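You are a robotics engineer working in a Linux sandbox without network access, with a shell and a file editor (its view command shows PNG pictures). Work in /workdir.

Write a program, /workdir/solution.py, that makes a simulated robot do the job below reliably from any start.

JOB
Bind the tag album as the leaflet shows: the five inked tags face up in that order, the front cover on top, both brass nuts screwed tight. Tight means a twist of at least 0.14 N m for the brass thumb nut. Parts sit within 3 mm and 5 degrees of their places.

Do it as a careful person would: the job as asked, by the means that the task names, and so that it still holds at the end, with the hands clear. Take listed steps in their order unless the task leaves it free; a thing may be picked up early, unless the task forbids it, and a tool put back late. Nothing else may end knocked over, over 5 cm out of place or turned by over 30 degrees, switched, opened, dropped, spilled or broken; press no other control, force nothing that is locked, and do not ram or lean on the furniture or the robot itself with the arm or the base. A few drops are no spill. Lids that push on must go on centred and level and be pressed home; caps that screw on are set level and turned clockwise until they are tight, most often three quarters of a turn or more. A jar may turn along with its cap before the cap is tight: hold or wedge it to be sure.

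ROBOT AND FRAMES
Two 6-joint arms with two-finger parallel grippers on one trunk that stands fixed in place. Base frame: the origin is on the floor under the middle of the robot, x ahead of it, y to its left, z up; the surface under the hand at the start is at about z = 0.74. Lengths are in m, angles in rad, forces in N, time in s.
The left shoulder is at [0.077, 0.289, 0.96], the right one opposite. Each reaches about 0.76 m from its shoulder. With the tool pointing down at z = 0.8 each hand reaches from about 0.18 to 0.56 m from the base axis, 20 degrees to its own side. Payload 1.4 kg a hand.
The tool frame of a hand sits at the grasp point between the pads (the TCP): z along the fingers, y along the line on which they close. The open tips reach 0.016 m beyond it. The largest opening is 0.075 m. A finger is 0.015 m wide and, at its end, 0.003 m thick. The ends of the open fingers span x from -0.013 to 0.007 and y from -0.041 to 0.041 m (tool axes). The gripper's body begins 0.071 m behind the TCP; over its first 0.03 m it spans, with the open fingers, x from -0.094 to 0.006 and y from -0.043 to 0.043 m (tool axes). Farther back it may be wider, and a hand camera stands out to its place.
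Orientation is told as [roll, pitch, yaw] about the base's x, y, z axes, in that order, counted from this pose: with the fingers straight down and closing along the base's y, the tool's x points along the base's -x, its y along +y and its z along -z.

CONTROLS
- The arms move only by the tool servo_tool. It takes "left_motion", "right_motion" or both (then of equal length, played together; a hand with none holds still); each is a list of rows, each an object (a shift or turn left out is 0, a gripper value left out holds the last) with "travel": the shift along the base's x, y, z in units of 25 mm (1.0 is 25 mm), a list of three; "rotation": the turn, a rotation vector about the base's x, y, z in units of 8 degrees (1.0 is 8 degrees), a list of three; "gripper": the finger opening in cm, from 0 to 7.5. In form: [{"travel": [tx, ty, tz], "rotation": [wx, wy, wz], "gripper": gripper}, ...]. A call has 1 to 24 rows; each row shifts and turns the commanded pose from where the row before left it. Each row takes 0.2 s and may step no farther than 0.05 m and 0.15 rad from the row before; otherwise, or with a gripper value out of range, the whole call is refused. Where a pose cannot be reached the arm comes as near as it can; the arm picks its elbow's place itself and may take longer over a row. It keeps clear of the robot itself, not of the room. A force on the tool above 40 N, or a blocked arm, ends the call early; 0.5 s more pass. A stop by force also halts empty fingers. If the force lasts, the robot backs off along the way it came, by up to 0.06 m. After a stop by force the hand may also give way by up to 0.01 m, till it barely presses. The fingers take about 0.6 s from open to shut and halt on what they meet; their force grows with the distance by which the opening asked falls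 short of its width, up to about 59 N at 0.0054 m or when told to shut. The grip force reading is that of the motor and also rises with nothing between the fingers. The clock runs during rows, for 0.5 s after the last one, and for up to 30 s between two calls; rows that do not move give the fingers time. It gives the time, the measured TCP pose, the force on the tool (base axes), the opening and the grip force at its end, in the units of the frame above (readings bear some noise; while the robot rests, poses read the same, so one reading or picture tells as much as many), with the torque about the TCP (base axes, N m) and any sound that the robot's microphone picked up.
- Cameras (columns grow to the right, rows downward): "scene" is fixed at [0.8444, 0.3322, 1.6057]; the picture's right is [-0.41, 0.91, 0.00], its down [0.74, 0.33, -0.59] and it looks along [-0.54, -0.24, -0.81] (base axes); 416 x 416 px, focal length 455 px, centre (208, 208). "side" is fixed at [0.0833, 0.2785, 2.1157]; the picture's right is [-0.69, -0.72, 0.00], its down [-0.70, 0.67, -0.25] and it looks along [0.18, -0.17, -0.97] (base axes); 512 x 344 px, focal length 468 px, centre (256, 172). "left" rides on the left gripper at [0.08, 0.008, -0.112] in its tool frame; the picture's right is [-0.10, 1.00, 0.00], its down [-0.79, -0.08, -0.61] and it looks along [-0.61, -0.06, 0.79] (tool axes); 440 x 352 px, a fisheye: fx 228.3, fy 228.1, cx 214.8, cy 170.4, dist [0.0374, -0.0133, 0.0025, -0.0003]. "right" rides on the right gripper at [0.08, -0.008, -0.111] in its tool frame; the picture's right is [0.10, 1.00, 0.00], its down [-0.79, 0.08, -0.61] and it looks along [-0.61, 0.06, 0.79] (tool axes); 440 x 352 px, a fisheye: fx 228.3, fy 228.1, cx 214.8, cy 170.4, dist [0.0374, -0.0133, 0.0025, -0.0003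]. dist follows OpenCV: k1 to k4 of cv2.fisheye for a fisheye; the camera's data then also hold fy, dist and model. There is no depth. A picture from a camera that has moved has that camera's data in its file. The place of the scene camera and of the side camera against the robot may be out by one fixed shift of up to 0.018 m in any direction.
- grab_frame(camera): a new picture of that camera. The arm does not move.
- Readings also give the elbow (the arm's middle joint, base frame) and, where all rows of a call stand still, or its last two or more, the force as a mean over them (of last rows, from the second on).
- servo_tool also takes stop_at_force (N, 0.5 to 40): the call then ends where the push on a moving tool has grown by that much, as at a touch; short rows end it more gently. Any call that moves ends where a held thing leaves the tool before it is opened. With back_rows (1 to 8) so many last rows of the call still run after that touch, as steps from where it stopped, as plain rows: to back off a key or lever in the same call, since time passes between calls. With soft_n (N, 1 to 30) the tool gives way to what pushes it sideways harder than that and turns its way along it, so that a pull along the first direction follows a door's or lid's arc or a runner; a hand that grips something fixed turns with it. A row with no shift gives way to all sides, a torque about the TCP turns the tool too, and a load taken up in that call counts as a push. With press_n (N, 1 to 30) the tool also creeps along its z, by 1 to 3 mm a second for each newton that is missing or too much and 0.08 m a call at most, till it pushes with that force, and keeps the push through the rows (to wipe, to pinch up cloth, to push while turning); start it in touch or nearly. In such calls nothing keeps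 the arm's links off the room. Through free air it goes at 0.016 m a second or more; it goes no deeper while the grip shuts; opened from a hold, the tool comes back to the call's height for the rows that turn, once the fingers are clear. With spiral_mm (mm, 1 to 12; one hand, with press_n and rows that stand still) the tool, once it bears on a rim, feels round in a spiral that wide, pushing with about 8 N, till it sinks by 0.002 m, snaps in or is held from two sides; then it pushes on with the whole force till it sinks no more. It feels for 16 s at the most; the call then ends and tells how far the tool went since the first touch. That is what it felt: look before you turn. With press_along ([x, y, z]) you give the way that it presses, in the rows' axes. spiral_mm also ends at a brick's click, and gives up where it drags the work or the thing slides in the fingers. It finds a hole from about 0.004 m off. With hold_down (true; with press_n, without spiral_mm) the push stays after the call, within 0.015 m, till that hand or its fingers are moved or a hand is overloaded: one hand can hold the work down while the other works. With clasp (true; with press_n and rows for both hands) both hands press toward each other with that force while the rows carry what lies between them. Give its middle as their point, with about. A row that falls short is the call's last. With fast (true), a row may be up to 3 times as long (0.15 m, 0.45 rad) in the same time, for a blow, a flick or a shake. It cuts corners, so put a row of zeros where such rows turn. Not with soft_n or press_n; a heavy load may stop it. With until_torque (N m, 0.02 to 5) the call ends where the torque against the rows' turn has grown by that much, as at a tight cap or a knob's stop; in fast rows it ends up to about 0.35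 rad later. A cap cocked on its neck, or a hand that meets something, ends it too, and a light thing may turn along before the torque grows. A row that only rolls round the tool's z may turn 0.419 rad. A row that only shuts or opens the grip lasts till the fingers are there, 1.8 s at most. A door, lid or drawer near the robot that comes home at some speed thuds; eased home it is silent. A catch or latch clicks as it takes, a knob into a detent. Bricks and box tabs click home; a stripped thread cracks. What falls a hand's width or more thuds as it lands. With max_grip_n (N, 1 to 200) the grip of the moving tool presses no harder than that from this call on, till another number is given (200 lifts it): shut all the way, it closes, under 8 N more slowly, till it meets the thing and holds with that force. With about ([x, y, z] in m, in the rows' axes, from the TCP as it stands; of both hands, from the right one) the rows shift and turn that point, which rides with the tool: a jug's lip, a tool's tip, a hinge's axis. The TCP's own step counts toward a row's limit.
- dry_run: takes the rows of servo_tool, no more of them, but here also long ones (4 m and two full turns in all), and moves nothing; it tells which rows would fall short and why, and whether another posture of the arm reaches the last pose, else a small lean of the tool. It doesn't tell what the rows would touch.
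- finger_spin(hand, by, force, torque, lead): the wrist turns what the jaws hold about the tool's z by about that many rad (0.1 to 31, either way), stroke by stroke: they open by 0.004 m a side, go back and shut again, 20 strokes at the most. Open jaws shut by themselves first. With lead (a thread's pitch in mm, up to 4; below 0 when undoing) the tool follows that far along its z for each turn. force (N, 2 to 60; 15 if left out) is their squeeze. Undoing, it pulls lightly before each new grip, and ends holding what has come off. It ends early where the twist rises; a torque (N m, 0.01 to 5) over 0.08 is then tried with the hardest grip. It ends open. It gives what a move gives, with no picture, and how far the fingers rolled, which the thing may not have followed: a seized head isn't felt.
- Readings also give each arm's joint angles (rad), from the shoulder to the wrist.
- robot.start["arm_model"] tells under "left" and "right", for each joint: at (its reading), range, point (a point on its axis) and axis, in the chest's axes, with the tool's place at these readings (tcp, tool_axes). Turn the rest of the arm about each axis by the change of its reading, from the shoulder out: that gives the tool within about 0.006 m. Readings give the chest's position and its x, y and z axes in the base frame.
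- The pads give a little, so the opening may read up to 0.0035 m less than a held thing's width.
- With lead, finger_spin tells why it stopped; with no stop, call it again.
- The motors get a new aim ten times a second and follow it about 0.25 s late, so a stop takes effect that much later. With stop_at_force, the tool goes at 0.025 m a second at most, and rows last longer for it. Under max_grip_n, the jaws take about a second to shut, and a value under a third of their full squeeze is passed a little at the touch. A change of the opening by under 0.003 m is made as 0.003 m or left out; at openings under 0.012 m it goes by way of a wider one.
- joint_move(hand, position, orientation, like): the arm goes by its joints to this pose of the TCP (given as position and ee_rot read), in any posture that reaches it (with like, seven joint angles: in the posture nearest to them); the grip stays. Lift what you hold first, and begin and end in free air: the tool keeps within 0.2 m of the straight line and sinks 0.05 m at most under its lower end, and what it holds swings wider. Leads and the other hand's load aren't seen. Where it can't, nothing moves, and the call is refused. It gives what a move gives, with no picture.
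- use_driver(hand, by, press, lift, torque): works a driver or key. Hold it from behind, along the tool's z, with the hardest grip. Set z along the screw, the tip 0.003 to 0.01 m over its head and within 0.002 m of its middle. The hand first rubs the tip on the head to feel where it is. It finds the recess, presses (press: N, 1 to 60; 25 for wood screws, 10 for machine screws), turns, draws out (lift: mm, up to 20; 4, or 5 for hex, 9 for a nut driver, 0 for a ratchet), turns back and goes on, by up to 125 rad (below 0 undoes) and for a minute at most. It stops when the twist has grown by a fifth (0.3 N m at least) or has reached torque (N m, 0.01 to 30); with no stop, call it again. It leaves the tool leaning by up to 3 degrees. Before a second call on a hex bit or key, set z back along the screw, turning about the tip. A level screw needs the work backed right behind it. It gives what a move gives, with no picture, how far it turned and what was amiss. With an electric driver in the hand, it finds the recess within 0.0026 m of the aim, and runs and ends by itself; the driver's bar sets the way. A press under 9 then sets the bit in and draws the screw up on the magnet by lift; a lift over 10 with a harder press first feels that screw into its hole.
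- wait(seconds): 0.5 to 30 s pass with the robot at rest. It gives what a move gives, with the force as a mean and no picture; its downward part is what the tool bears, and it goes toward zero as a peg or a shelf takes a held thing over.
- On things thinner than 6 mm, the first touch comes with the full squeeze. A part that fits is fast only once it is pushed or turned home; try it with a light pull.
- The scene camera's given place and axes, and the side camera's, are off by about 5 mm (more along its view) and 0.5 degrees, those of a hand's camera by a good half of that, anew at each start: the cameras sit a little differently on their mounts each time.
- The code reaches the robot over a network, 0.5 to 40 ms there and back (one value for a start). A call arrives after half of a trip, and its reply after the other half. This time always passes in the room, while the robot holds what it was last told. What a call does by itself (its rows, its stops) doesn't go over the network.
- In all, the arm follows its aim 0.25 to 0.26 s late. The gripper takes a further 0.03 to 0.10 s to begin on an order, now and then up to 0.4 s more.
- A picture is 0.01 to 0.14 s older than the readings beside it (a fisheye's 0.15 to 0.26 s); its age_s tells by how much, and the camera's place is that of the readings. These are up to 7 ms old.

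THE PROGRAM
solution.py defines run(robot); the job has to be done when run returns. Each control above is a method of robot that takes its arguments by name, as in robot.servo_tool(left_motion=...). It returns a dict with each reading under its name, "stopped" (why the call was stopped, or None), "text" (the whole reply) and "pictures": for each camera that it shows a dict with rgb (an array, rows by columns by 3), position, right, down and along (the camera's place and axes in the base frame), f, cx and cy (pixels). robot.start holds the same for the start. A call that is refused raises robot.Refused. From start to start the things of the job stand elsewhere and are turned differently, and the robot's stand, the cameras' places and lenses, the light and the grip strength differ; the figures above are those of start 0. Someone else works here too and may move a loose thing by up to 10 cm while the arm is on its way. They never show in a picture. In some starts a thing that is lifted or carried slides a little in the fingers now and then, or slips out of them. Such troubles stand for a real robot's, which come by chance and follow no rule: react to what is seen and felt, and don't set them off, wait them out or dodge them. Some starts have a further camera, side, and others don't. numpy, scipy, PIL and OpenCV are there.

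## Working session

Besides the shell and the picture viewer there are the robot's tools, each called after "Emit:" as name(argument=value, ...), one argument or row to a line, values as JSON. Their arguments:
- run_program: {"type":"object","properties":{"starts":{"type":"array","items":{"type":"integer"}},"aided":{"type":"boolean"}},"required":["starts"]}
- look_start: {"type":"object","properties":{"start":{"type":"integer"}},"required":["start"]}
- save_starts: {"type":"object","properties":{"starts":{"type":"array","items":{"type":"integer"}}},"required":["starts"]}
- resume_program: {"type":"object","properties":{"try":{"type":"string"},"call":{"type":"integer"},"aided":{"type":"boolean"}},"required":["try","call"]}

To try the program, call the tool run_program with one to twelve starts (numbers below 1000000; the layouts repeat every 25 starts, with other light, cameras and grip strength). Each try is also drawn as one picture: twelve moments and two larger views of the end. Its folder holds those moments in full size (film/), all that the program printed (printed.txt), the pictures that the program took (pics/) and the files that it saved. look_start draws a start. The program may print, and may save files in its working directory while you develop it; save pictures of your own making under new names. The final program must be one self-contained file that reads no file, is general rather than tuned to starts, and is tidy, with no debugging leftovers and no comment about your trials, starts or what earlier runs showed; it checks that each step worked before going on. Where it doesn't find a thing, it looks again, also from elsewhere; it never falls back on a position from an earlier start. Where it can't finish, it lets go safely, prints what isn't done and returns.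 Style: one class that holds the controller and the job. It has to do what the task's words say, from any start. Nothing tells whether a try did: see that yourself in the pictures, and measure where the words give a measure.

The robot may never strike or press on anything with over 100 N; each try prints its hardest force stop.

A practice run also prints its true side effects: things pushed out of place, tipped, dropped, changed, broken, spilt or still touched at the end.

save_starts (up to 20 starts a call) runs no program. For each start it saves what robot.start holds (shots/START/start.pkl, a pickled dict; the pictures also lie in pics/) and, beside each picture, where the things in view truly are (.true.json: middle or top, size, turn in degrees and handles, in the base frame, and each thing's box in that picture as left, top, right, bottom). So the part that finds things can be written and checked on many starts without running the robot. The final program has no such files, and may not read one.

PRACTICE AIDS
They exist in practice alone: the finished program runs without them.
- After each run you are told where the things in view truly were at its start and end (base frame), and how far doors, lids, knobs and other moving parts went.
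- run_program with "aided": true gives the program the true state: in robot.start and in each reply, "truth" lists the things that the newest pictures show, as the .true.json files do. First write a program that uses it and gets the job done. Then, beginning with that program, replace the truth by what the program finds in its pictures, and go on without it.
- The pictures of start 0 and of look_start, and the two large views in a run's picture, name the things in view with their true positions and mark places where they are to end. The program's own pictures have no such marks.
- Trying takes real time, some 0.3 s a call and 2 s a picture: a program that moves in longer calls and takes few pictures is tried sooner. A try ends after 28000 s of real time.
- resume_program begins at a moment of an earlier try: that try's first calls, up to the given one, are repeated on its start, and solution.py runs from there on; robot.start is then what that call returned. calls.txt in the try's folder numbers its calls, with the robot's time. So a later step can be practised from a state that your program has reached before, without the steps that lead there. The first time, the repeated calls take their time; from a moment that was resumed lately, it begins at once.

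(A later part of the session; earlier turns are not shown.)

```bash
cd /workdir && cat src/20_see.py
```

```text
    # ------------------------------------------------------------------ what is where

    def place(self, name):
        if name == ARM:
            return self.tool()
        if name not in self.places:
            raise RuntimeError(f"the {name} is lost from sight")
        return self.place(self.carriers[name]) @ self.places[name] if name in self.carriers else self.places[name]

    def chain(self, name):
        return [name] + (self.chain(self.carriers[name]) if name in self.carriers else [])

    def held(self):
        return next((name for name, carrier in self.carriers.items() if carrier == ARM), None)

    def stack_height(self):
        return sum(SHAPES[name].thickness for name in self.stack)

    def doubt(self, name, sigmas, keep=False):
        """Sets how unsure a pose is along and about its own axes; with keep, adds to that."""
        slot = SLOTS[name]
        if not keep:
            self.spread[slot, :] = self.spread[:, slot] = 0
        self.spread[slot, slot] += np.diag(np.square(sigmas))

    def put(self, name, place, sigmas, carrier=None):
        """Notes a part's place, in the world or on a carrier."""
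        self.places[name] = place
        self.carriers.pop(name, None)
        if carrier:
            self.carriers[name] = carrier
        self.doubt(name, sigmas)

    @staticmethod
    def looseness(name, sigma):
        """Doubts for a part that lies at a place known to about sigma; a leaf may lie on or against anything."""
        height, tilt = (0.006, 0.04) if name in LEAVES else (0.0005, 0) if name in NUTS else (0, 0)
        return [sigma, sigma, height, tilt, tilt, 0 if name in NUTS else min(sigma / 0.06, 0.1)]

    def lay(self, name, place, sigma):
        """Notes a part as lying about level."""
        self.put(name, flat(*place[:3, 3], yaw_of(place)), self.looseness(name, sigma))

    def load_album(self):
        """Notes what is on the album's posts: the top leaf and the nuts."""
        for name in [name for name, carrier in self.carriers.items() if carrier == BACK]:
            self.forget(name)
        for name in self.stack[-1:]:
            self.put(name, flat(0, 0, self.stack_height()), [0.0006, 0.0006, 0.0003, 0.004, 0.002, 0.012], BACK)
        for name, angle in self.turned.items():
            foot = max(POST_HEIGHT - NUT_SOCKET - PITCH * angle / (2 * np.pi), self.stack_height())
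            self.put(name, flat(*POSTS[NUTS.index(name)], foot + NUT_HEIGHT), [0.0004, 0.0004, 0.001, 0, 0, 0], BACK)

    def forget(self, name):
        """Stops tracking a part and what it carries."""
        for other in [other for other, carrier in self.carriers.items() if carrier == name]:
            self.forget(other)
        if name in self.places:
            self.hints[name] = self.place(name)
            self.put(name, None, np.zeros(6))
            del self.places[name]

    def forget_all(self):
        for name in list(self.places):
            self.forget(name)
        self.doubt(ARM, ARM_DOUBT)

    def whereabouts(self, name):
        return self.place(name) if name in self.places else self.hints.get(name)

    def floor(self, point):
        """Height of what lies under a point: the album, a board or the table."""
        for name in (BACK, *BOARDS.values()):
            place = self.whereabouts(name)
            if place is not None and (np.abs(apply(inv(place), point)[:2]) < SHAPES[name].outline.max(0)).all():
                return SHAPES[name].level + (self.stack_height() if name == BACK else 0)
        return TABLE

    def memory(self):
        return dict(self.places), dict(self.carriers), self.spread.copy(), self.arm.offset

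    def recall(self, memory):
        places, carriers, spread, self.arm.offset = memory
        self.places, self.carriers, self.spread = dict(places), dict(carriers), spread.copy()

    # ------------------------------------------------------------------ pictures

    @staticmethod
    def camera_pose(picture):
        axes = np.transpose([picture["right"], picture["down"], picture["along"]])
        return pose(picture["position"], turn(rotvec(axes)))

    def make_view(self, picture):
        view = SimpleNamespace(image=picture["rgb"].astype(np.float32), dist=picture["dist"],
                               focal=np.array([picture["f"], picture["fy"]]),
                               centre=np.array([picture["cx"], picture["cy"]]), opening=self.read("width"), edges={})
        finger = np.array([[0.007, 0, 0.016], [0.007, 0.003, 0.016], [0.002, 0, 0.016], [0.007, 0, -0.07],
                           [0.007, 0.026, -0.052], [0.007, 0.027, -0.068], [-0.07, 0, -0.07], [-0.07, 0.02, -0.07]])
        fingers = [(finger + [0, view.opening / 2, 0]) * [1, side, 1] for side in (-1, 1)]
        body = list(product((0.007, -0.09), (-0.056, 0.056), (-0.063, -0.2)))
        view.gripper = [self.shadow(view, corners) for corners in fingers + [body]]
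        if len(self.arm.woods) < 8:
            pixels, seen = self.cells(view, TABLE)
            rgb = self.sample(view.image, pixels)[seen & (GRID[..., 0] > 0.35)] + 1
            wood = (np.abs(np.log(rgb[:, ::2] / rgb[:, 1:2] * WOOD[1] / WOOD[::2])) < 0.2).all(1)
            if wood.sum() > 3000:
                self.arm.woods.append(np.median(rgb[wood], axis=0))
        view.image *= 128 / np.median(self.arm.woods or [WOOD], axis=0)
        return view

    def cells(self, view, level):
        """Pixels of the grid's cells at a level, and which of them are in sight."""
        points = apply(inv(self.tool()), np.dstack([GRID, np.full(GRID.shape[:2], level)]))
        pixels = self.pixels(view, points)
        seen = (np.linalg.norm(points, axis=2) < 0.42) & (self.clearance(view, pixels, []) > 2)
        seen[seen] = self.clearance(view, pixels[seen], self.shadows_over(view, level + 0.02)) > 1
        return pixels, seen

    def pixels(self, view, points):
        """Pixels of points given in the tool frame."""
        p = apply(inv(self.arm.mount), points)
        radius = np.maximum(np.hypot(p[..., 0], p[..., 1]), 1e-12)
        angle = np.minimum(np.arctan2(radius, p[..., 2]), 1.6)
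        bent = angle * np.polyval([*view.dist[::-1], 1.0], angle ** 2)
        return p[..., :2] * (bent / radius)[..., None] * view.focal + view.centre

    @staticmethod
    def sample(image, pixels):
        at = pixels.reshape(-1, pixels.shape[-2], 2).astype(np.float32)
        return cv2.remap(image, at, None, cv2.INTER_LINEAR).reshape(*pixels.shape[:-1], *image.shape[2:])

    def in_tool(self, name):
        return inv(self.tool()) @ self.place(name)

    def shadow(self, view, corners):
        """Outline in the picture of the convex body with these corners (tool frame)."""
        points = np.asarray(corners)
        blends = np.linspace(0, 0.5, 3)[:, None, None, None]
        pixels = self.pixels(view, points[:, None] * blends + points[None] * (1 - blends)).reshape(-1, 2)
        return cv2.convexHull(pixels.astype(np.float32))[:, 0]

    def part_shadow(self, view, name):
        shape = SHAPES[name]
        depth = NUT_HEIGHT if name in NUTS else shape.thickness
        corners = [(x, y, z) for x, y in shape.outline[::max(1, len(shape.outline) // 12)] for z in (0, -depth)]
        return self.shadow(view, apply(self.in_tool(name), corners))

    def shadows_over(self, view, level):
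        """Outlines of everything that can hide what lies at this level."""
        above = [name for name in self.places if name not in BOARDS.values()
                 and self.place(name)[2, 3] > level + 0.0005 and self.in_tool(name)[2, 3] > -0.05]
        return view.gripper + [self.part_shadow(view, name) for name in above]

    @staticmethod
    def clearance(view, pixels, shadows):
        """How many pixels each one lies from the picture's rim and from the given outlines."""
        half = np.array(view.image.shape[1::-1]) / 2
        clear = np.minimum((half - np.abs(pixels - half)).min(-1), 245 - np.linalg.norm(pixels - half, axis=-1))
        for outline in shadows:
            sides = np.roll(outline, -1, 0) - outline
            normals = sides[:, ::-1] * [1, -1] / np.maximum(np.linalg.norm(sides, axis=1), 1e-6)[:, None]
            clear = np.minimum(clear, (pixels @ normals.T - (outline * normals).sum(1)).max(-1))
        return clear

    def calibrate(self, views):
        """Corrects the camera's place on the hand so that the fingertips appear where they are."""
        image = np.max([view.image.mean(2) for view in views], axis=0)
        image = cv2.resize(image, None, fx=4, fy=4, interpolation=cv2.INTER_CUBIC)
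        tips = np.array([[0.007, side * (views[0].opening / 2 + 0.0016), 0.0148] for side in (-1, 1)])
        seen = []
        for x, y in ((self.pixels(views[0], tips) + 0.5) * 4).astype(int):
            patch = image[y - 90:y + 90, x - 90:x + 90]
            dark = patch < (np.percentile(patch, 3) + np.median(patch[:90])) / 2
            labels = cv2.connectedComponents(dark.astype(np.uint8))[1]
            rows, columns = np.nonzero(labels == np.bincount(labels[-1], dark[-1]).argmax())
            end = rows < rows.min() + 6
            seen.append(np.array([columns[end].mean() + 0.5 + x - 90, rows.min() + y - 90]) / 4 - 0.5)
        found = least_squares(lambda shift: (self.pixels(views[0], tips + shift) - seen).ravel(), np.zeros(3))
        self.say("calibrate", found.x * 1000, np.abs(found.fun).max().round(2))  #D
        if np.abs(found.fun).max() > 1.5 or np.linalg.norm(found.x) > 0.016:
            return False
        self.arm.mount[:3, 3] -= found.x
        return True

    # ------------------------------------------------------------------ tracking by edges

    def marks(self, view, name, steps):
        """The visible marks of a part's outline and how their pixels follow the unknown poses.

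        fall is how sharply the part's colour falls off at these steps along each mark's normal.
        """
        shape, frame = SHAPES[name], self.in_tool(name)
        eye = apply(inv(frame), self.arm.mount[:3, 3])
        xy, out, size, side, drop = np.hsplit(shape.marks, [2, 4, 5, 6])
        facing = ((eye[:2] - xy) * out).sum(1) > 0
        local = np.c_[xy, -drop[:, 0] * facing]
        along = np.c_[-out[:, 1], out[:, 0], np.zeros(len(xy))] * size
        strip = self.pixels(view, apply(frame, local[:, None] + along[:, None] * np.linspace(-0.42, 0.42, 7)[:, None]))
        points, pixel = apply(frame, local), strip[:, 3]
        run = strip[:, -1] - strip[:, 0]
        length = np.maximum(np.linalg.norm(run, axis=1), 1e-9)
        normal = run[:, ::-1] * [-1, 1] / length[:, None]
        moved = self.pixels(view, points[:, None] + 1e-5 * np.eye(3)) - pixel[:, None]
        slope = (moved * normal[:, None]).sum(2) / 1e-5
        jacobian = np.zeros((len(xy), len(self.spread)))
        for link in self.chain(name):
            if link != ARM:
                frame = self.in_tool(link)
                own = slope @ frame[:3, :3]
                jacobian[:, SLOTS[link]] = np.c_[own, np.cross(apply(inv(frame), points), own)]
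        if ARM not in self.chain(name):
            joints = np.kron(np.eye(2), self.tool()[:3, :3].T) @ self.jacobian()
            jacobian[:, SLOTS[ARM]] = -np.c_[slope, np.cross(points, slope)] @ joints
        lines = strip[:, :, None] + normal[:, None, None] * steps[:, None]
        colours = self.sample(view.image, lines).mean(1)
        fall = (-2 * gaussian_filter1d(colours @ shape.mixes.T, 1.6, axis=1, order=1, mode="nearest")).max(2)
        light = colours[:, np.abs(steps) < 4].mean(2).max(1)
        if shape.colour != "brown":  # a change of hue can be trusted in shadow too
            fall *= (70 / np.clip(light, 28, 70))[:, None]
        shadows = self.shadows_over(view, self.place(name)[2, 3])
        clear = self.clearance(view, lines[:, ::6].reshape(-1, 2), shadows).reshape(len(xy), 2, -1).min(1)
        keep = (clear[:, len(steps) // 2] > 3) & (length > 0.8) & (np.linalg.norm(points, axis=1) < 0.4)
        if name == COVER and name in self.carriers:  # its lower edges do not stand out against the album
            keep &= ~facing | (drop[:, 0] < 0)
        if name in NUTS and name == self.held():  # its foot shows beyond the near half of its rim
            keep &= ~facing
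        side = side[keep, 0].astype(int)
        marks = dict(fall=fall[keep], lit=light[keep] > MURK, free=clear[keep] > 0.5, jacobian=jacobian[keep],
                     side=side, owner=np.full(len(side), name), variance=0.2 ** 2 + 0.12 ** 2 * np.bincount(side)[side])
        marks["strip"] = strip[keep]  #D
        return marks

    def consensus(self, marks, steps):
        """Offsets of the marks under the likely pose that lays the most of them on strong edges."""
        fall = np.maximum(marks.fall, 0) * marks.free
        response = np.where(marks.free, fall / np.maximum(fall.max(1, keepdims=True), 8), 0.25)
        sizes, modes = np.linalg.eigh(marks.jacobian @ self.spread @ marks.jacobian.T)
        modes = (modes * np.sqrt(np.abs(sizes)))[:, -6:]
        guesses = np.zeros((1, modes.shape[1]))
        for scatter, blur in ((1.3, 11), (0.4, 7), (0.15, 3), (0.05, 1)):
            children = self.dice.normal(self.dice.choice(guesses, 2000), scatter)
            guesses = np.vstack([guesses, children])
            columns = np.clip(np.rint(2 * (guesses @ modes.T - steps[0])).astype(int), 0, len(steps) - 1)
            scores = maximum_filter1d(response, blur)[np.arange(len(modes)), columns].sum(1)
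            guesses = guesses[np.argsort(0.2 * np.square(guesses).sum(1) - scores)[:40]]
        return modes @ guesses[0]

    @staticmethod
    def nearby_edges(marks, steps, expected):
        """Offset of the best edge near where each mark is expected, and how far it can be trusted."""
        fall = marks.fall[:, 1:-1] * marks.free[:, 1:-1]
        peak = (fall >= marks.fall[:, :-2]) & (fall >= marks.fall[:, 2:])
        distance = np.abs(steps[1:-1] - expected[:, None])
        merit = np.where(peak & (distance <= 2.3), fall * (1 - 0.08 * distance ** 2), 0)
        rows, best = np.arange(len(fall)), merit.argmax(1) + 1
        before, strength, after = (marks.fall[rows, best + i] for i in (-1, 0, 1))
        offset = steps[best] + 0.25 * (after - before) / np.maximum(2 * strength - before - after, 1e-3)
        rival = np.maximum((fall * (distance <= 5)).max(1), 1)
        trust = np.clip((strength - 1.5) / 4, 0, 1) * np.clip(4 * strength / rival - 1, 0, 1) * (merit.max(1) > 0)
        return np.where(trust > 0, offset, expected), trust

    def correct(self, step):
        self.arm.offset = self.arm.offset + step[SLOTS[ARM]]
        for name, place in self.places.items():
            self.places[name] = place @ pose(step[SLOTS[name]][:3], turn(step[SLOTS[name]][3:]))

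    def fit(self, view, name):
        """Updates the arm's error and the places from the edges of a part and of what it carries.

        Returns for each of them whether its visible marks met an edge; a miss in deep shadow does not count.
        """
        members = [other for other in self.places if name in self.chain(other)]
        prior, total, posterior = self.spread, np.zeros(len(self.spread)), self.spread
        for reach in (24, 7, 7, 7):
            steps = np.arange(-reach, reach + 0.1, 0.5)
            found = [self.marks(view, other, steps) for other in members]
            marks = SimpleNamespace(**{key: np.concatenate([one[key] for one in found]) for key in found[0]})
            if not len(marks.side):
                return {other: np.zeros(0, bool) for other in members}
            expected = self.consensus(marks, steps) if reach > 7 else np.zeros(len(marks.side))
            offset, trust = self.nearby_edges(marks, steps, expected)
            for tolerance in (1.8, 1.1, 0.7, 0.55):
                weighted = marks.jacobian.T * trust / marks.variance / (1 + ((offset - expected) / tolerance) ** 2) ** 2
                posterior = np.linalg.solve(np.eye(len(prior)) + prior @ weighted @ marks.jacobian, prior)
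                step = posterior @ weighted @ (offset + marks.jacobian @ total) - total
                expected = marks.jacobian @ step
            total += step
            self.correct(step)
        self.spread = (posterior + posterior.T) / 2
        met = (trust > 0.3) & (np.abs(offset - expected) < 0.9)
        view.strips = {**getattr(view, "strips", {}), **{other: marks.strip[(marks.owner == other) & (met | marks.lit)] for other in members}}  #D
        view.sides = marks.side[met]
        return {other: met[(marks.owner == other) & (met | marks.lit)] for other in members}

    def track(self, view, name, trusting):
        """Fits a tracked part to a picture, a second time more freely if it fits badly; drops it if it is not there."""
        def count(edges):
            return sum(met.sum() for met in edges.values())

        before = self.memory()
        edges = self.fit(view, name)
        if not trusting and any(len(met) >= 6 and met.mean() < 0.65 for met in edges.values()):
            after, strips = self.memory(), view.strips  #D
            after = self.memory()
            self.recall(before)
            if name == self.held():
                self.doubt(name, 0.8 * SHAPES[name].slide, keep=True)
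            else:
                self.doubt(name, self.looseness(name, 0.005), keep=True)
                self.doubt(ARM, ARM_DOUBT / 3, keep=True)
            if name == BACK:
                self.load_album()
            freer = self.fit(view, name)
            self.say("refit", name, count(edges), count(freer), sum(map(len, freer.values())))  #D
            if count(freer) > 1.1 * count(edges) + 2:
                edges = freer
            else:
                self.recall(after)
                view.strips = strips  #D
        view.edges.update(edges)
        seen = sum(map(len, edges.values()))
        if seen >= 8 and count(edges) < 0.45 * seen and not trusting:
            self.say("lost", name, count(edges), seen)  #D
            self.recall(before)
            if name != self.held():
                self.forget(name)

    def look(self, *wanted, trusting=False):
        """Takes a picture, updates what is tracked and searches it for the wanted parts that are not.

        With trusting, nothing is dropped for want of edges.
        """
        view = self.make_view(self.robot.grab_frame(camera=self.arm.hand)["pictures"][self.arm.hand])
        self.examine(view, wanted, trusting)
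        return view

    def examine(self, view, wanted=(), trusting=False):
        for name in dict.fromkeys([self.held(), *BOARDS.values(), *self.places]):
            if name in self.places and self.carriers.get(name) != BACK and name != FALLEN:
                self.track(view, name, trusting)
        if FALLEN in self.places and not self.spot_nut(view, self.place(FALLEN), self.rest_scores):
            self.forget(FALLEN)
        for name in wanted:
            if name not in self.places:
                self.find(view, name)
```

```bash
cd /workdir && cat src/30_find.py
```

```text
    # ------------------------------------------------------------------ finding by colour and shape

    def chart(self, view, level, colour):
        """How much each cell of a level looks like a colour: 1 for yes, -1 for no, 0 where it is hidden."""
        pixels, seen = self.cells(view, level)
        logs = np.log(self.sample(cv2.GaussianBlur(view.image, (0, 0), 0.9), pixels)[seen] / 128 + 0.04)
        features = logs[:, [0, 2, 1]] - logs[:, 1:2] * [1, 1, 0]
        means, spreads = np.array(list(COLOURS.values()), np.float32).transpose(1, 0, 2)
        odds = (1 + np.square((features[:, None] - means) / spreads).sum(2) / 6) ** -4.5 / spreads.prod(1)
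        kin = [name == colour or {name, colour} == {"brass", "yellow"} for name in COLOURS]
        chart = np.zeros(GRID.shape[:2], np.float32)
        chart[seen] = 2 * odds[:, kin].sum(1) / odds.sum(1) - 1
        return chart

    @staticmethod
    def stencil(outline, yaw):
        """A filter that answers to a band of colour inside an outline and none outside it."""
        half = int(np.linalg.norm(outline, axis=1).max() / CELL) + 6
        corners = outline @ turn((0, 0, yaw))[:2, :2].T / CELL + half
        body = np.zeros((2 * half + 1,) * 2, np.uint8)
        cv2.fillConvexPoly(body, np.round(corners * 16).astype(np.int32), 1, shift=4)
        inner = body * (cv2.distanceTransform(body, cv2.DIST_L2, 3) <= 6)
        outer = (1 - body) * (cv2.distanceTransform(1 - body, cv2.DIST_L2, 3) <= 4)
        return (inner / inner.sum() - outer / outer.sum()).astype(np.float32) / 2

    def candidates(self, view, name, level):
        """The likeliest level poses of a part, up to half a turn."""
        shape = SHAPES[name]
        chart = self.chart(view, level, shape.colour)
        if (chart > 0).sum() < 0.25 * cv2.contourArea((shape.outline / CELL).astype(np.float32)):
            return
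        yaws = np.radians([0] if shape.colour == "brass" else
                          range(-45, 45, 5) if name in BOARDS.values() else range(-90, 90, 6))
        scores = np.array([cv2.filter2D(chart, -1, self.stencil(shape.outline, yaw), borderType=cv2.BORDER_CONSTANT)
                           for yaw in yaws])
        best = scores.max(0)
        for _ in range(4):
            cell = np.unravel_index(best.argmax(), best.shape)
            view.score = best[cell]  #D
            if best[cell] < shape.likeness * (0.6 if name in self.handled else 1):
                return
            yield flat(*GRID[cell], level, yaws[scores[:, cell[0], cell[1]].argmax()])
            best[np.linalg.norm(GRID - GRID[cell], axis=2) < shape.width] = 0

    def bears_signs(self, view, name):
        """Tells the brown plates apart, and which way round they lie: by the cover's emblem and the back's posts."""
        if name == COVER:
            self.say("signs", (view.sides >= 4).sum())  #D
            return (view.sides >= 4).sum() >= 11
        feet = np.array([(*post, z) for post in POSTS for z in (0.003, 0.006, 0.009)])
        pixels = self.pixels(view, apply(self.in_tool(BACK), [feet, feet * [-1, -1, 1], feet * [1, 0, 0]]))
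        rgb = self.sample(view.image, pixels) + 8
        posts, opposite, plain = np.log(rgb[..., 1] / rgb[..., 2]).mean(1)
        self.say("signs", posts - plain, opposite - plain)  #D
        return posts > max(opposite, plain) + 0.15

    def suits(self, name, place):
        """Whether a part could lie there.

        A board is on its own side, and a loose nut on firm ground and apart from the other one.  What seems to lie
        well beyond the boards is a drawing on the leaflet.
        """
        if name in BOARDS.values():
            return (place[1, 3] > 0) == (name == BOARDS["left"])
        boards = [board[0, 3] for board in map(self.whereabouts, BOARDS.values()) if board is not None]
        if boards and place[0, 3] > max(boards) + 0.2:
            return False
        if name == FALLEN:
            others = [other for other in map(self.whereabouts, NUTS) if other is not None]
            return all(np.linalg.norm(gap(other, place)[:2]) > 0.016 for other in others)
        if name in NUTS:
            others = [self.place(other)[:2, 3] for other in NUTS if other in self.places]
            return (abs(self.floor(place[:3, 3]) + NUT_HEIGHT - place[2, 3]) < 0.001
                    and all(np.linalg.norm(other - place[:2, 3]) > 0.016 for other in others))
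        return True

    def try_place(self, view, name, top, place):
        """Fits a part from a guess of its place; returns its edges if the part on top of it looks right."""
        self.put(name, place, self.looseness(name, 0.003 + self.stack_height() / 8 * (name == BACK)))
        if name == BACK:
            self.load_album()
        edges = self.fit(view, name)
        met = edges[top]
        self.say("try", name, round(float(view.score), 2), len(met), round(np.mean(met), 2) if len(met) else 0, round(self.place(name)[2, 1], 2))  #D
        if len(met) > 0.35 * len(SHAPES[top].marks) and met.mean() > SHAPES[top].support:
            if top not in (BACK, COVER) or self.bears_signs(view, top):
                return edges
        return None

    def match_nut(self, view, point):
        """How well each of NUT_RESTS matches the brass and the dark hole near a point, and at which point best."""
        sight = point - (self.tool() @ self.arm.mount)[:3, 3]
        across = null_space([sight])
        window = point + WINDOW @ across.T
        pixels = self.pixels(view, apply(inv(self.tool()), window))
        _, green, blue = np.log(self.sample(view.image, pixels) / 128 + 0.04).transpose(2, 0, 1)
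        yellow = green - blue - np.median(green - blue) / 2
        brass = np.clip((yellow - 0.2) / 0.12, -1, 1) * (self.clearance(view, pixels, view.gripper) > 0)
        dark = np.minimum(cv2.GaussianBlur(green, (0, 0), 4) - cv2.GaussianBlur(green, (0, 0), 1.5), 0.4)
        scores, points = [], []
        for rest in NUT_RESTS:
            to_cells, body = rest[:3, :3].T @ across / FINE_CELL, np.zeros((41, 41), np.float32)
            for corners in NUT_BODY:
                cv2.fillConvexPoly(body, cv2.convexHull(((corners @ to_cells + 20) * 16).astype(np.int32)), 1, shift=4)
            score = cv2.matchTemplate(brass, body, cv2.TM_CCORR) / 600
            x, y = np.rint(20 + NUT_BODY[1][:, 2].min() * to_cells[2]).astype(int)
            hole_shows = max(rest[:3, 2] @ sight / np.linalg.norm(sight), 0)
            score += hole_shows * (dark[y:y + len(score), x:x + len(score)] - 0.1 * hole_shows)
            scores.append(score.max())
            points.append(window[20:, 20:][np.unravel_index(score.argmax(), score.shape)])
        return np.array(scores), np.array(points)

    def spot_nut(self, view, guess, earlier_scores):
        """Notes how and where the fallen nut rests; tells whether it is in the picture near the guess."""
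        scores, points = self.match_nut(view, guess[:3, 3])
        best = (scores + earlier_scores).argmax()
        eye, rest = (self.tool() @ self.arm.mount)[:3, 3], NUT_RESTS[best]
        for floor in (SHAPES[BACK].level + self.stack_height(), SHAPES[BOARDS["left"]].level, TABLE):
            centre = eye + (points[best] - eye) * (floor + rest[2, 3] - eye[2]) / (points[best, 2] - eye[2])
            if self.floor(centre) >= floor:
                break
        self.say("spot", best, scores.argmax(), round(float(scores[best]), 2), np.round(centre * 1000, 1), self.suits(FALLEN, pose(centre)))  #D
        if scores[best] < 0.4 or not self.suits(FALLEN, pose(centre)):
            return False
        self.put(FALLEN, pose(centre, rest[:3, :3]), np.zeros(6))
        self.rest_scores = scores + earlier_scores
        return True

    def find(self, view, name):
        """Searches a picture for a part, and tracks it if its outline fits.  The album is known by its top leaf."""
        if name == FALLEN:
            last = self.hints.get(name, self.tool())
            for place in sorted(self.candidates(view, name, SHAPES[name].level),
                                key=lambda place: np.linalg.norm(gap(last, place)[:2])):
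                if self.spot_nut(view, place, 0):
                    break
            return
        top = self.stack[-1] if name == BACK and self.stack else name
        height = self.stack_height() if name == BACK else 0
        levels = [SHAPES[name].level + height]
        if name in NUTS and self.stack:
            levels += [TABLE + NUT_HEIGHT, SHAPES[BACK].level + self.stack_height() + NUT_HEIGHT]
        flips = (0, np.pi) if top in (BACK, COVER) else (0,)
        tilts = (0, 0.2, -0.2, 0.4, -0.4, 0.6, -0.6) if name in self.handled and name in LEAVES else (0,)
        last_yaw, memory = yaw_of(self.hints.get(name, np.eye(4))), self.memory()
        for place in (place for level in levels for place in self.candidates(view, top, level)):
            yaw, fits = last_yaw + wrap(2 * (yaw_of(place) - last_yaw)) / 2, []
            for flip, tilt in product(flips, tilts) if self.suits(top, place) else ():
                guess = flat(*place[:2, 3], place[2, 3] - height, yaw + flip) @ pose(axes=turn((tilt, 0, 0)))
                edges = self.try_place(view, name, top, guess)
                if edges:
                    fits.append((edges[top].mean() - 0.1 * abs(tilt), edges, self.memory()))
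                self.recall(memory)
            if fits:
                _, edges, memory = max(fits, key=lambda fit: fit[0])
                self.recall(memory)
                view.edges.update(edges)
                return

    def sight(self, x, y, distance, roll=0.0):
        """Moves the camera to see a spot on the table past the fingers or their load; tells whether it got there."""
        self.get_clear()
        point = np.array([x, y, TABLE])
        line = turn((-0.5 * SIDES[self.arm.hand] * (self.held() in LEAVES), -0.35, 0))[:, 2]
        for lean in np.arange(0.1, 0.65, 0.1):
            goal = grip_pose(point, self.heading(point) + roll, lean, self.arm.mount[:3, 3] + distance * line)
            if self.solve(goal) is not None:
                self.move(goal, grip=None if self.held() else 0.075)
                return True
        return False

    def survey(self, hand, ahead=0.0, nuts=NUTS):
        """Looks over a hand's side of the table for the loose parts, and learns how its camera sits."""
        self.use(hand)
        loose = [BACK] + [name for name in (*LEAVES, *nuts) if name not in (*self.stack, *self.turned)
                          and (name not in self.hints or self.nearest(self.hints[name][:3, 3]) == hand)]
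        views = []
        for shift in (ahead, ahead - 0.06):
            views += [self.look(BOARDS[hand], *loose) for x, y in SURVEY if self.sight(x + shift, y * SIDES[hand], 0.3)]
            if BOARDS[hand] in self.places and self.calibrate(views):
                break
        self.forget_all()

    def hand_for(self, name):
        """The hand nearer to a part; one that is missing is first searched for on both sides, near and far."""
        for ahead, hand in product((0, -0.09, 0.03), sorted(SIDES, key=lambda hand: hand != self.arm.hand)):
            if self.whereabouts(name) is None:
                self.survey(hand, ahead, [FALLEN] if name == FALLEN else NUTS)
        if self.whereabouts(name) is None:
            raise RuntimeError(f"the {name} is nowhere to be seen")
        return self.nearest(self.whereabouts(name)[:3, 3])

    def locate(self, name):
        """Finds a part anew: first where it was last seen, then round about."""
        self.forget(name)
        x, y = self.hints[name][:2, 3]
        for dx, dy in ((0, 0), (0.05, 0), (-0.08, 0), (0, 0.1), (0, -0.1), (0.11, 0)):
            if self.sight(x + dx, y + dy, 0.28 if dx or dy else 0.24):
                self.look(BOARDS[self.arm.hand], name)
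                if name in self.places:
                    return
        if not self.held():
            del self.hints[name]
        raise RuntimeError(f"the {name} is no longer where it was")
```

```bash
cd /workdir && sed -n 1,330p src/40_job.py
```

```text
    # ------------------------------------------------------------------ taking and placing

    def watch(self, name):
        """Looks, and makes sure that a part is still about where it was."""
        before = self.place(name)
        view = self.look(name)
        weights = [1, 1, 1, 0, 0, 0.1 * (name != FALLEN)]
        if name not in self.places or np.linalg.norm(weights * gap(before, self.place(name))) > 0.03:
            raise RuntimeError(f"the {name} is not where it was")
        return view

    def approach(self, name, goal, heights, grip=None):
        """Goes over a pose, which may change with what is seen of a part, and comes down towards it in steps."""
        start, end = self.tool(), raised(goal(), heights[0])
        legs = int(np.linalg.norm(end[:3, 3] - start[:3, 3]) / 0.13)
        for share in np.arange(1, legs + 1) / (legs + 1):
            halt = shifted(start, gap(start, end) * share)
            if self.solve(halt) is not None:
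                self.move(halt)
                self.watch(name)
        for height in heights:
            self.move(raised(goal(), height), grip=grip)
            self.watch(name)

    def settle(self, name, goal, weights, tries):
        """Looks and corrects until the weighted miss from the goal is under one, or a little more in the end."""
        start = self.tool()
        for attempt in range(tries):
            self.watch(name)
            if np.linalg.norm(gap(start, goal())[:3]) > 0.03:
                break
            miss = np.linalg.norm(weights @ gap(self.tool(), goal()))
            self.say("settle", attempt, round(miss, 2), gap(self.tool(), goal()) * 1000)  #D
            if miss < 1 + 0.07 * attempt:
                return
            self.nudge(goal(), weights)
        raise RuntimeError(f"the hand does not come to rest at the {name}")

    def pinch(self, name, goal, opening, sizes, force, sink=0.0):
        """Shuts the fingers at a pose by a part, or after a light push down from there by sink; gives their width.

        sizes say how exactly the tool has to stand.
        """
        self.approach(name, goal, (0.06, 0.02), opening)
        self.move(goal(), 0.03)
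        self.settle(name, goal, tolerances(flat(0, 0, 0, yaw_of(goal())), *sizes), 12)
        if sink:
            self.swing(-sink, 0.01, press=0.3)
        return self.set_grip(0.0, force)

    def take(self, name, grip, opening, sizes, force, widths, lift, sink=0.0):
        """Takes and lifts a part by a grip given in its frame; the fingers should then read between the widths."""
        width = self.pinch(name, lambda: self.place(name) @ grip, opening, sizes, force, sink)
        self.say("grip", name, width, self.read("gripper_force"))  #D
        if not widths[0] < width < widths[1]:
            raise RuntimeError(f"the fingers missed the {name}")
        self.origin = SimpleNamespace(angles=self.arm.angles, opening=opening, firm=not sink)
        slide = 0.2 * SHAPES[name].slide * (name not in NUTS)
        self.put(name, self.in_tool(name), slide + [0.002, 0.002, 0, 0, 0, 0], ARM)
        self.look()
        self.rise(lift)
        met = np.concatenate([met for other, met in self.look().edges.items() if name in self.chain(other)])
        if len(met) >= 5 and met.mean() < 0.4:
            raise RuntimeError(f"the {name} did not come up with the fingers")

    def release(self, opening):
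        name = self.held()
        self.lay(name, self.place(name), 0.003)
        self.let_go(opening)

    def put_back(self):
        """Returns what the hand holds to where it was taken."""
        name = self.held()
        for height in (0.04, 0.001):
            self.move(raised(self.tool(self.origin.angles), height), 0.06)
        self.release(self.origin.opening)
        self.forget(name)
        if name in LEAVES and self.origin.firm:
            self.handled.remove(name)
        self.rise(0.05)

    # ------------------------------------------------------------------ onto the posts

    def posts_for(self, name):  #D
        return POSTS if name in LEAVES else POSTS[[NUTS.index(name)]]  #D
#D
    def holes(self, name):
        """The lower ends of a part's holes, in its own frame."""
        return np.c_[POSTS, [-SHAPES[name].thickness] * 2] if name in LEAVES else np.array([[0, 0, -NUT_HEIGHT]])

    def heights(self, name):
        """How far the held part's holes are above the posts' tops."""
        holes = apply(inv(self.place(BACK)) @ self.place(name), self.holes(name))
        return holes[:, 2] - self.misjudged - (POST_HEIGHT - CHAMFER)

    def feel(self, name):
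        """Looks after a move in touch, in which the held part and the album may both have shifted."""
        self.doubt(name, 0.12 * SHAPES[name].slide, keep=True)
        self.doubt(BACK, [0.001, 0.001, 0, 0, 0, 0.015], keep=True)
        self.look(trusting=True)

    def aim(self, name, seat):
        """Brings the held part to where a short swing down takes it to the seat, a pose on the album's back."""
        def goal():
            return self.place(BACK) @ seat @ inv(self.places[name])

        shoulder = self.jacobian()[:, 1] / self.jacobian()[2, 1]
        rows = [*np.eye(6)[3:] / [[0.04], [0.04], [0.2]]]
        for hole in apply(self.place(BACK) @ seat, self.holes(name)):
            motion = np.c_[np.eye(3), np.cross(np.eye(3), hole - goal()[:3, 3]).T]
            slope = motion @ shoulder
            rows += [*(motion[:2] - np.outer(slope[:2] / slope[2], motion[2])) / 0.0008, motion[2] / 0.003]
        self.move(shifted(goal(), shoulder * 0.006), 0.03)
        self.settle(BACK, lambda: shifted(goal(), shoulder * 0.006), np.array(rows), 20)

    def lower(self, name, entry, depth, pushes):
        """Lowers the held part, with up to so many ever harder pushes where it sticks; tells whether it got deep.

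        It swings down until its holes are past the posts' tops by entry, and then goes straight on to depth.
        """
        in_hand, stalls = apply(self.places[name], self.holes(name)), 0
        for attempt in range(12):
            before = self.heights(name)
            slide = np.linalg.norm(apply(self.places[name], self.holes(name)) - in_hand, axis=1).max()
            self.say("lower", attempt, (np.c_[apply(inv(self.place(BACK)) @ self.place(name), self.holes(name))[:, :2] - self.posts_for(name), before] * 1000).ravel(), round(slide * 1000, 1), stalls, self.read("wrist_force"))  #D
            entered = before.max() < -entry
            if entered and (stalls or before.min() < 0.002 - depth):
                return True
            if stalls > pushes or slide > 0.004 and not entered:
                break
            if entered:
                self.move(raised(self.tool(), -min(before.min() + depth, 0.01)), 0.015, press=0.2 + 1.5 * stalls)
            else:
                self.swing(-before.max() - 0.005, 0.01, press=0.2 + 1.5 * stalls)
            self.feel(name)
            stalls = stalls + 1 if self.heights(name).max() > before.max() - 0.0015 else 0
        return False

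    def leaf_goes_on(self, name):
        if self.lower(name, 0.004, min(POST_HEIGHT - self.stack_height() - 0.006, 0.016), 3 if self.origin.firm else 1):
            return True
        self.misjudged = np.clip(self.misjudged + self.heights(name).max() - CHAMFER / 2, -0.004, 0.003)
        return False

    def album_follows(self, name):
        """Pulls lightly on the held nut; the album's end comes up with a nut that is on its post."""
        low, before = self.arm.angles, self.heights(name)[0]
        for _ in range(4):
            missing = 0.009 - gap(self.tool(low), self.tool())[2]
            if missing > 0.0012:
                self.swing(missing, 0.01)
        level = self.memory()
        self.doubt(BACK, [0.002, 0.002, 0.004, 0.06, 0.06, 0.03], keep=True)
        self.look(trusting=True)
        gain = self.heights(name)[0] - before
        self.say("pull", round(before * 1000, 1), round(gain * 1000, 1))  #D
        self.recall(level)
        return gain < 0.003

    def nut_goes_on(self, name):
        self.lower(name, 0.0016, 0.003, 2)
        height = self.heights(name)[0]
        if self.album_follows(name):
            self.swing(-0.0105, 0.01, press=1.0)
            return True
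        self.misjudged += np.clip(height - CHAMFER, 0, 0.0015)
        return False

    def slip_on(self, name, seat, goes_on):
        """Puts the held part over the posts; seat is its pose on the album's back as its holes meet their tops.

        Pictures tell least about distances along the line of sight.  A miss shows how high the posts' tops seem to
        be, so the next aim is moved along that line, and later a little to one side or another as well.
        """
        self.misjudged = -0.001 * (name in LEAVES)
        self.doubt(BACK, [0.002, 0.002, 0, 0, 0, 0.02], keep=True)
        self.approach(BACK, lambda: self.place(BACK) @ seat @ inv(self.places[name]), (0.04, 0.016))
        for dx, dy in ((0, 0), (0, 0), (-0.0012, 0), (0.0012, 0), (0, 0.0012), (0, -0.0012)):
            ray = self.place(BACK)[:3, :3].T @ gap(self.tool() @ self.arm.mount, self.place(name))[:3]
            ray[:2] *= 0.5 if name in LEAVES else 1.0
            self.aim(name, pose(self.misjudged * ray / ray[2]) @ seat @ flat(dx, dy))
            if goes_on(name):
                return
            self.rise(0.012 - min(self.heights(name).min(), 0))
        self.rise(0.03)
        self.put_back()
        raise RuntimeError(f"the {name} does not go onto the posts")

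    # ------------------------------------------------------------------ the album's place

    def work_spot(self):
        """A pose between the boards' near ends where both hands reach the album and one can turn its nuts."""
        for name in BOARDS.values():
            self.hand_for(name)
        left, right = (apply(self.whereabouts(name), np.c_[SHAPES[name].outline, np.zeros(4)])
                       for name in BOARDS.values())
        x = np.clip(min(left[:, 0].min(), right[:, 0].min()) + 0.005, 0.38, 0.42)
        low, high = right[:, 1].max() + 0.08, left[:, 1].min() - 0.08

        def strain(y):
            near, far = sorted(self.distance(hand, POSTS[1] + [x, y]) for hand in SIDES)
            return max(near, far - 0.075, 0.455) + 0.1 * abs(y + 0.03)

        return flat(x, min(np.linspace(low, high, 15), key=strain), SHAPES[BACK].level)

    def album_ready(self):
        miss = gap(self.whereabouts(BACK), self.work_spot())
        return np.linalg.norm(miss[:2] + [0.01, 0]) < 0.04 and (abs(miss[5]) < 0.3 or COVER in self.stack)

    def arrange(self):
        """Brings the album to the work spot if it is not there."""
        for _ in range(4):
            hand = self.hand_for(BACK)
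            if self.album_ready():
                return
            self.use(hand)
            self.locate(BACK)
            self.shift_album(self.work_spot())
        raise RuntimeError("the album does not get to the work spot")

    def shift_album(self, spot):
        """Carries the album by a post to a spot, and turns it as far towards the spot's yaw as the wrist allows."""
        here = self.place(BACK)
        height = max(self.stack_height() + 0.0085, POST_HEIGHT - 0.009)
        for share, lean, roll, post in product((1, 0.7, 0.4, 0), (0.15, 0.3, 0.45, 0.6),
                                               sorted(np.linspace(-1.8, 1.8, 13), key=abs), POSTS):
            point = apply(here, [*post, height])
            grip = inv(here) @ grip_pose(point, self.heading(point) + roll, lean)
            there = flat(*spot[:3, 3], yaw_of(here) + share * wrap(yaw_of(spot) - yaw_of(here)))
            if self.reaches(here @ grip, there @ grip):
                break
        else:
            raise RuntimeError("the album is out of reach")
        self.say("shift", share, lean, roll, post)  #D
        lift = 0.006 if self.stack else 0.035
        self.take(BACK, grip, 0.04, (0.002, 0.004, 0.002, 0.04, 0.06, 0.2), 200, (0.001, 0.021), lift)
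        self.move(raised(there, lift) @ inv(self.places[BACK]), 0.08)
        self.look()
        for _ in range(2):
            self.move(there @ inv(self.places[BACK]), 0.03)
            self.look()
        there = flat(*self.place(BACK)[:2, 3], SHAPES[BACK].level, yaw_of(self.place(BACK)))
        self.release(0.04)
        self.lay(BACK, there, 0.003)
        self.doubt(ARM, ARM_DOUBT / 5, keep=True)
        self.look(BACK)
        self.rise(0.05)
        self.look(BACK)

    # ------------------------------------------------------------------ leaves and nuts

    def fetch(self, name, take):
        """Gets a part into the nearer hand, with the album ready and found by that hand."""
        if not self.held():
            in_the_way = self.fell_by_album(name)
            if not in_the_way:
                self.arrange()
            self.use(self.hand_for(name))
            if BACK not in self.places and not in_the_way:
                self.locate(BACK)
            self.locate(name)
            self.restart_command()
            take(name)
        if BACK not in self.places:
            self.locate(BACK)

    def take_leaf(self, name):
        """Takes a leaf by its long edges: deep from its slats, else with the fingertips down on what it lies on."""
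        shape, place = SHAPES[name], self.place(name)
        if name in self.handled:
            depth, sink, sizes = -0.003, shape.thickness + 0.0035, (0.004, 0.0015, 0.0012, 0.012, 0.05, 0.03)
        else:
            depth, sink, sizes = shape.thickness + 0.005, 0.0, (0.005, 0.002, 0.0015, 0.025, 0.04, 0.04)
        self.handled.add(name)
        on_album = raised(self.whereabouts(BACK), POST_HEIGHT)
        for shift, lean in product((0, -0.015, 0.015, -0.03, 0.03, 0.038), LEANS):
            grip = grip_pose(np.array([shift, 0, -depth]), 0, lean, TIP)
            if self.reaches(place @ grip, on_album @ grip):
                self.say("leaf grip", shift, lean, round(depth, 4))  #D
                self.take(name, grip, shape.width + (0.011 if sink else 0.016), sizes, LEAF_GRIP,
                          (shape.width - 0.004, shape.width + 0.003), 0.04, sink)
                return
        raise RuntimeError(f"the {name} is out of reach")

    def fell_by_album(self, name):
        part, album = self.whereabouts(name), self.whereabouts(BACK)
        return (name in self.handled and part is not None and album is not None
                and np.linalg.norm(gap(album, part)[:2]) < 0.1)

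    def stance(self, name, spot):
        """A level frame at a spot of a loose leaf."""
        return flat(*apply(self.place(name), [*spot, 0]), yaw_of(self.place(name)))

    def shove(self, name, spot, start, end):
        """Takes the shut fingertips down to one point and on to another, both counted from a spot of a loose leaf."""
        def at(point):
            return self.stance(name, spot) @ grip_pose(np.array(point), 0, lean, TIP)

        for lean in LEANS:
            if self.reaches(at(start), at(end)):
                break
        self.say("shove", name, spot, lean)  #D
        self.approach(name, lambda: at(start), (0.06, 0.025), 0.0)
        weights = tolerances(np.eye(4), 0.002, 0.0015, 0.003, 0.2, 0.2, 0.2)
        self.settle(name, lambda: raised(at(start), 0.014), weights, 12)
        for goal in (at(start), at(end)):
            self.move(goal, 0.02)
        self.rise(0.06)

    def post_in(self, name, hole):
        """Shuts the fingers just over a loose leaf's hole to feel whether a post stands in it.

        They stand with an upright side towards the leaf's edge, so as to miss a post that is just beyond it.
        """
        for roll, lean in ((-np.pi / 2, 0.1), (-np.pi / 2, 0.2), (np.pi / 2, 0.7), (np.pi / 2, 0.6)):
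            grip = grip_pose(np.array([0, 0, 0.004]), roll, lean, TIP)
            if self.reaches(self.stance(name, hole) @ grip):
                sizes = (0.0015, 0.003, 0.0015, 0.05, 0.08, 0.1)
                found = self.pinch(name, lambda: self.stance(name, hole) @ grip, 0.025, sizes, 20) > 0.0015
                self.say("post", hole, lean, round(roll, 1), self.read("width"), self.read("wrist_force"))  #D
                if found:
                    self.set_grip(0.025)
                self.rise(0.03)
                return found
        return False

    def fell_home(self, name):
        """Sees to a leaf that is loose again until it can be taken; tells whether it is on the posts instead.

        One that leans is shoved off its prop, one with no room for a finger at its side is dragged clear by a hole,
```

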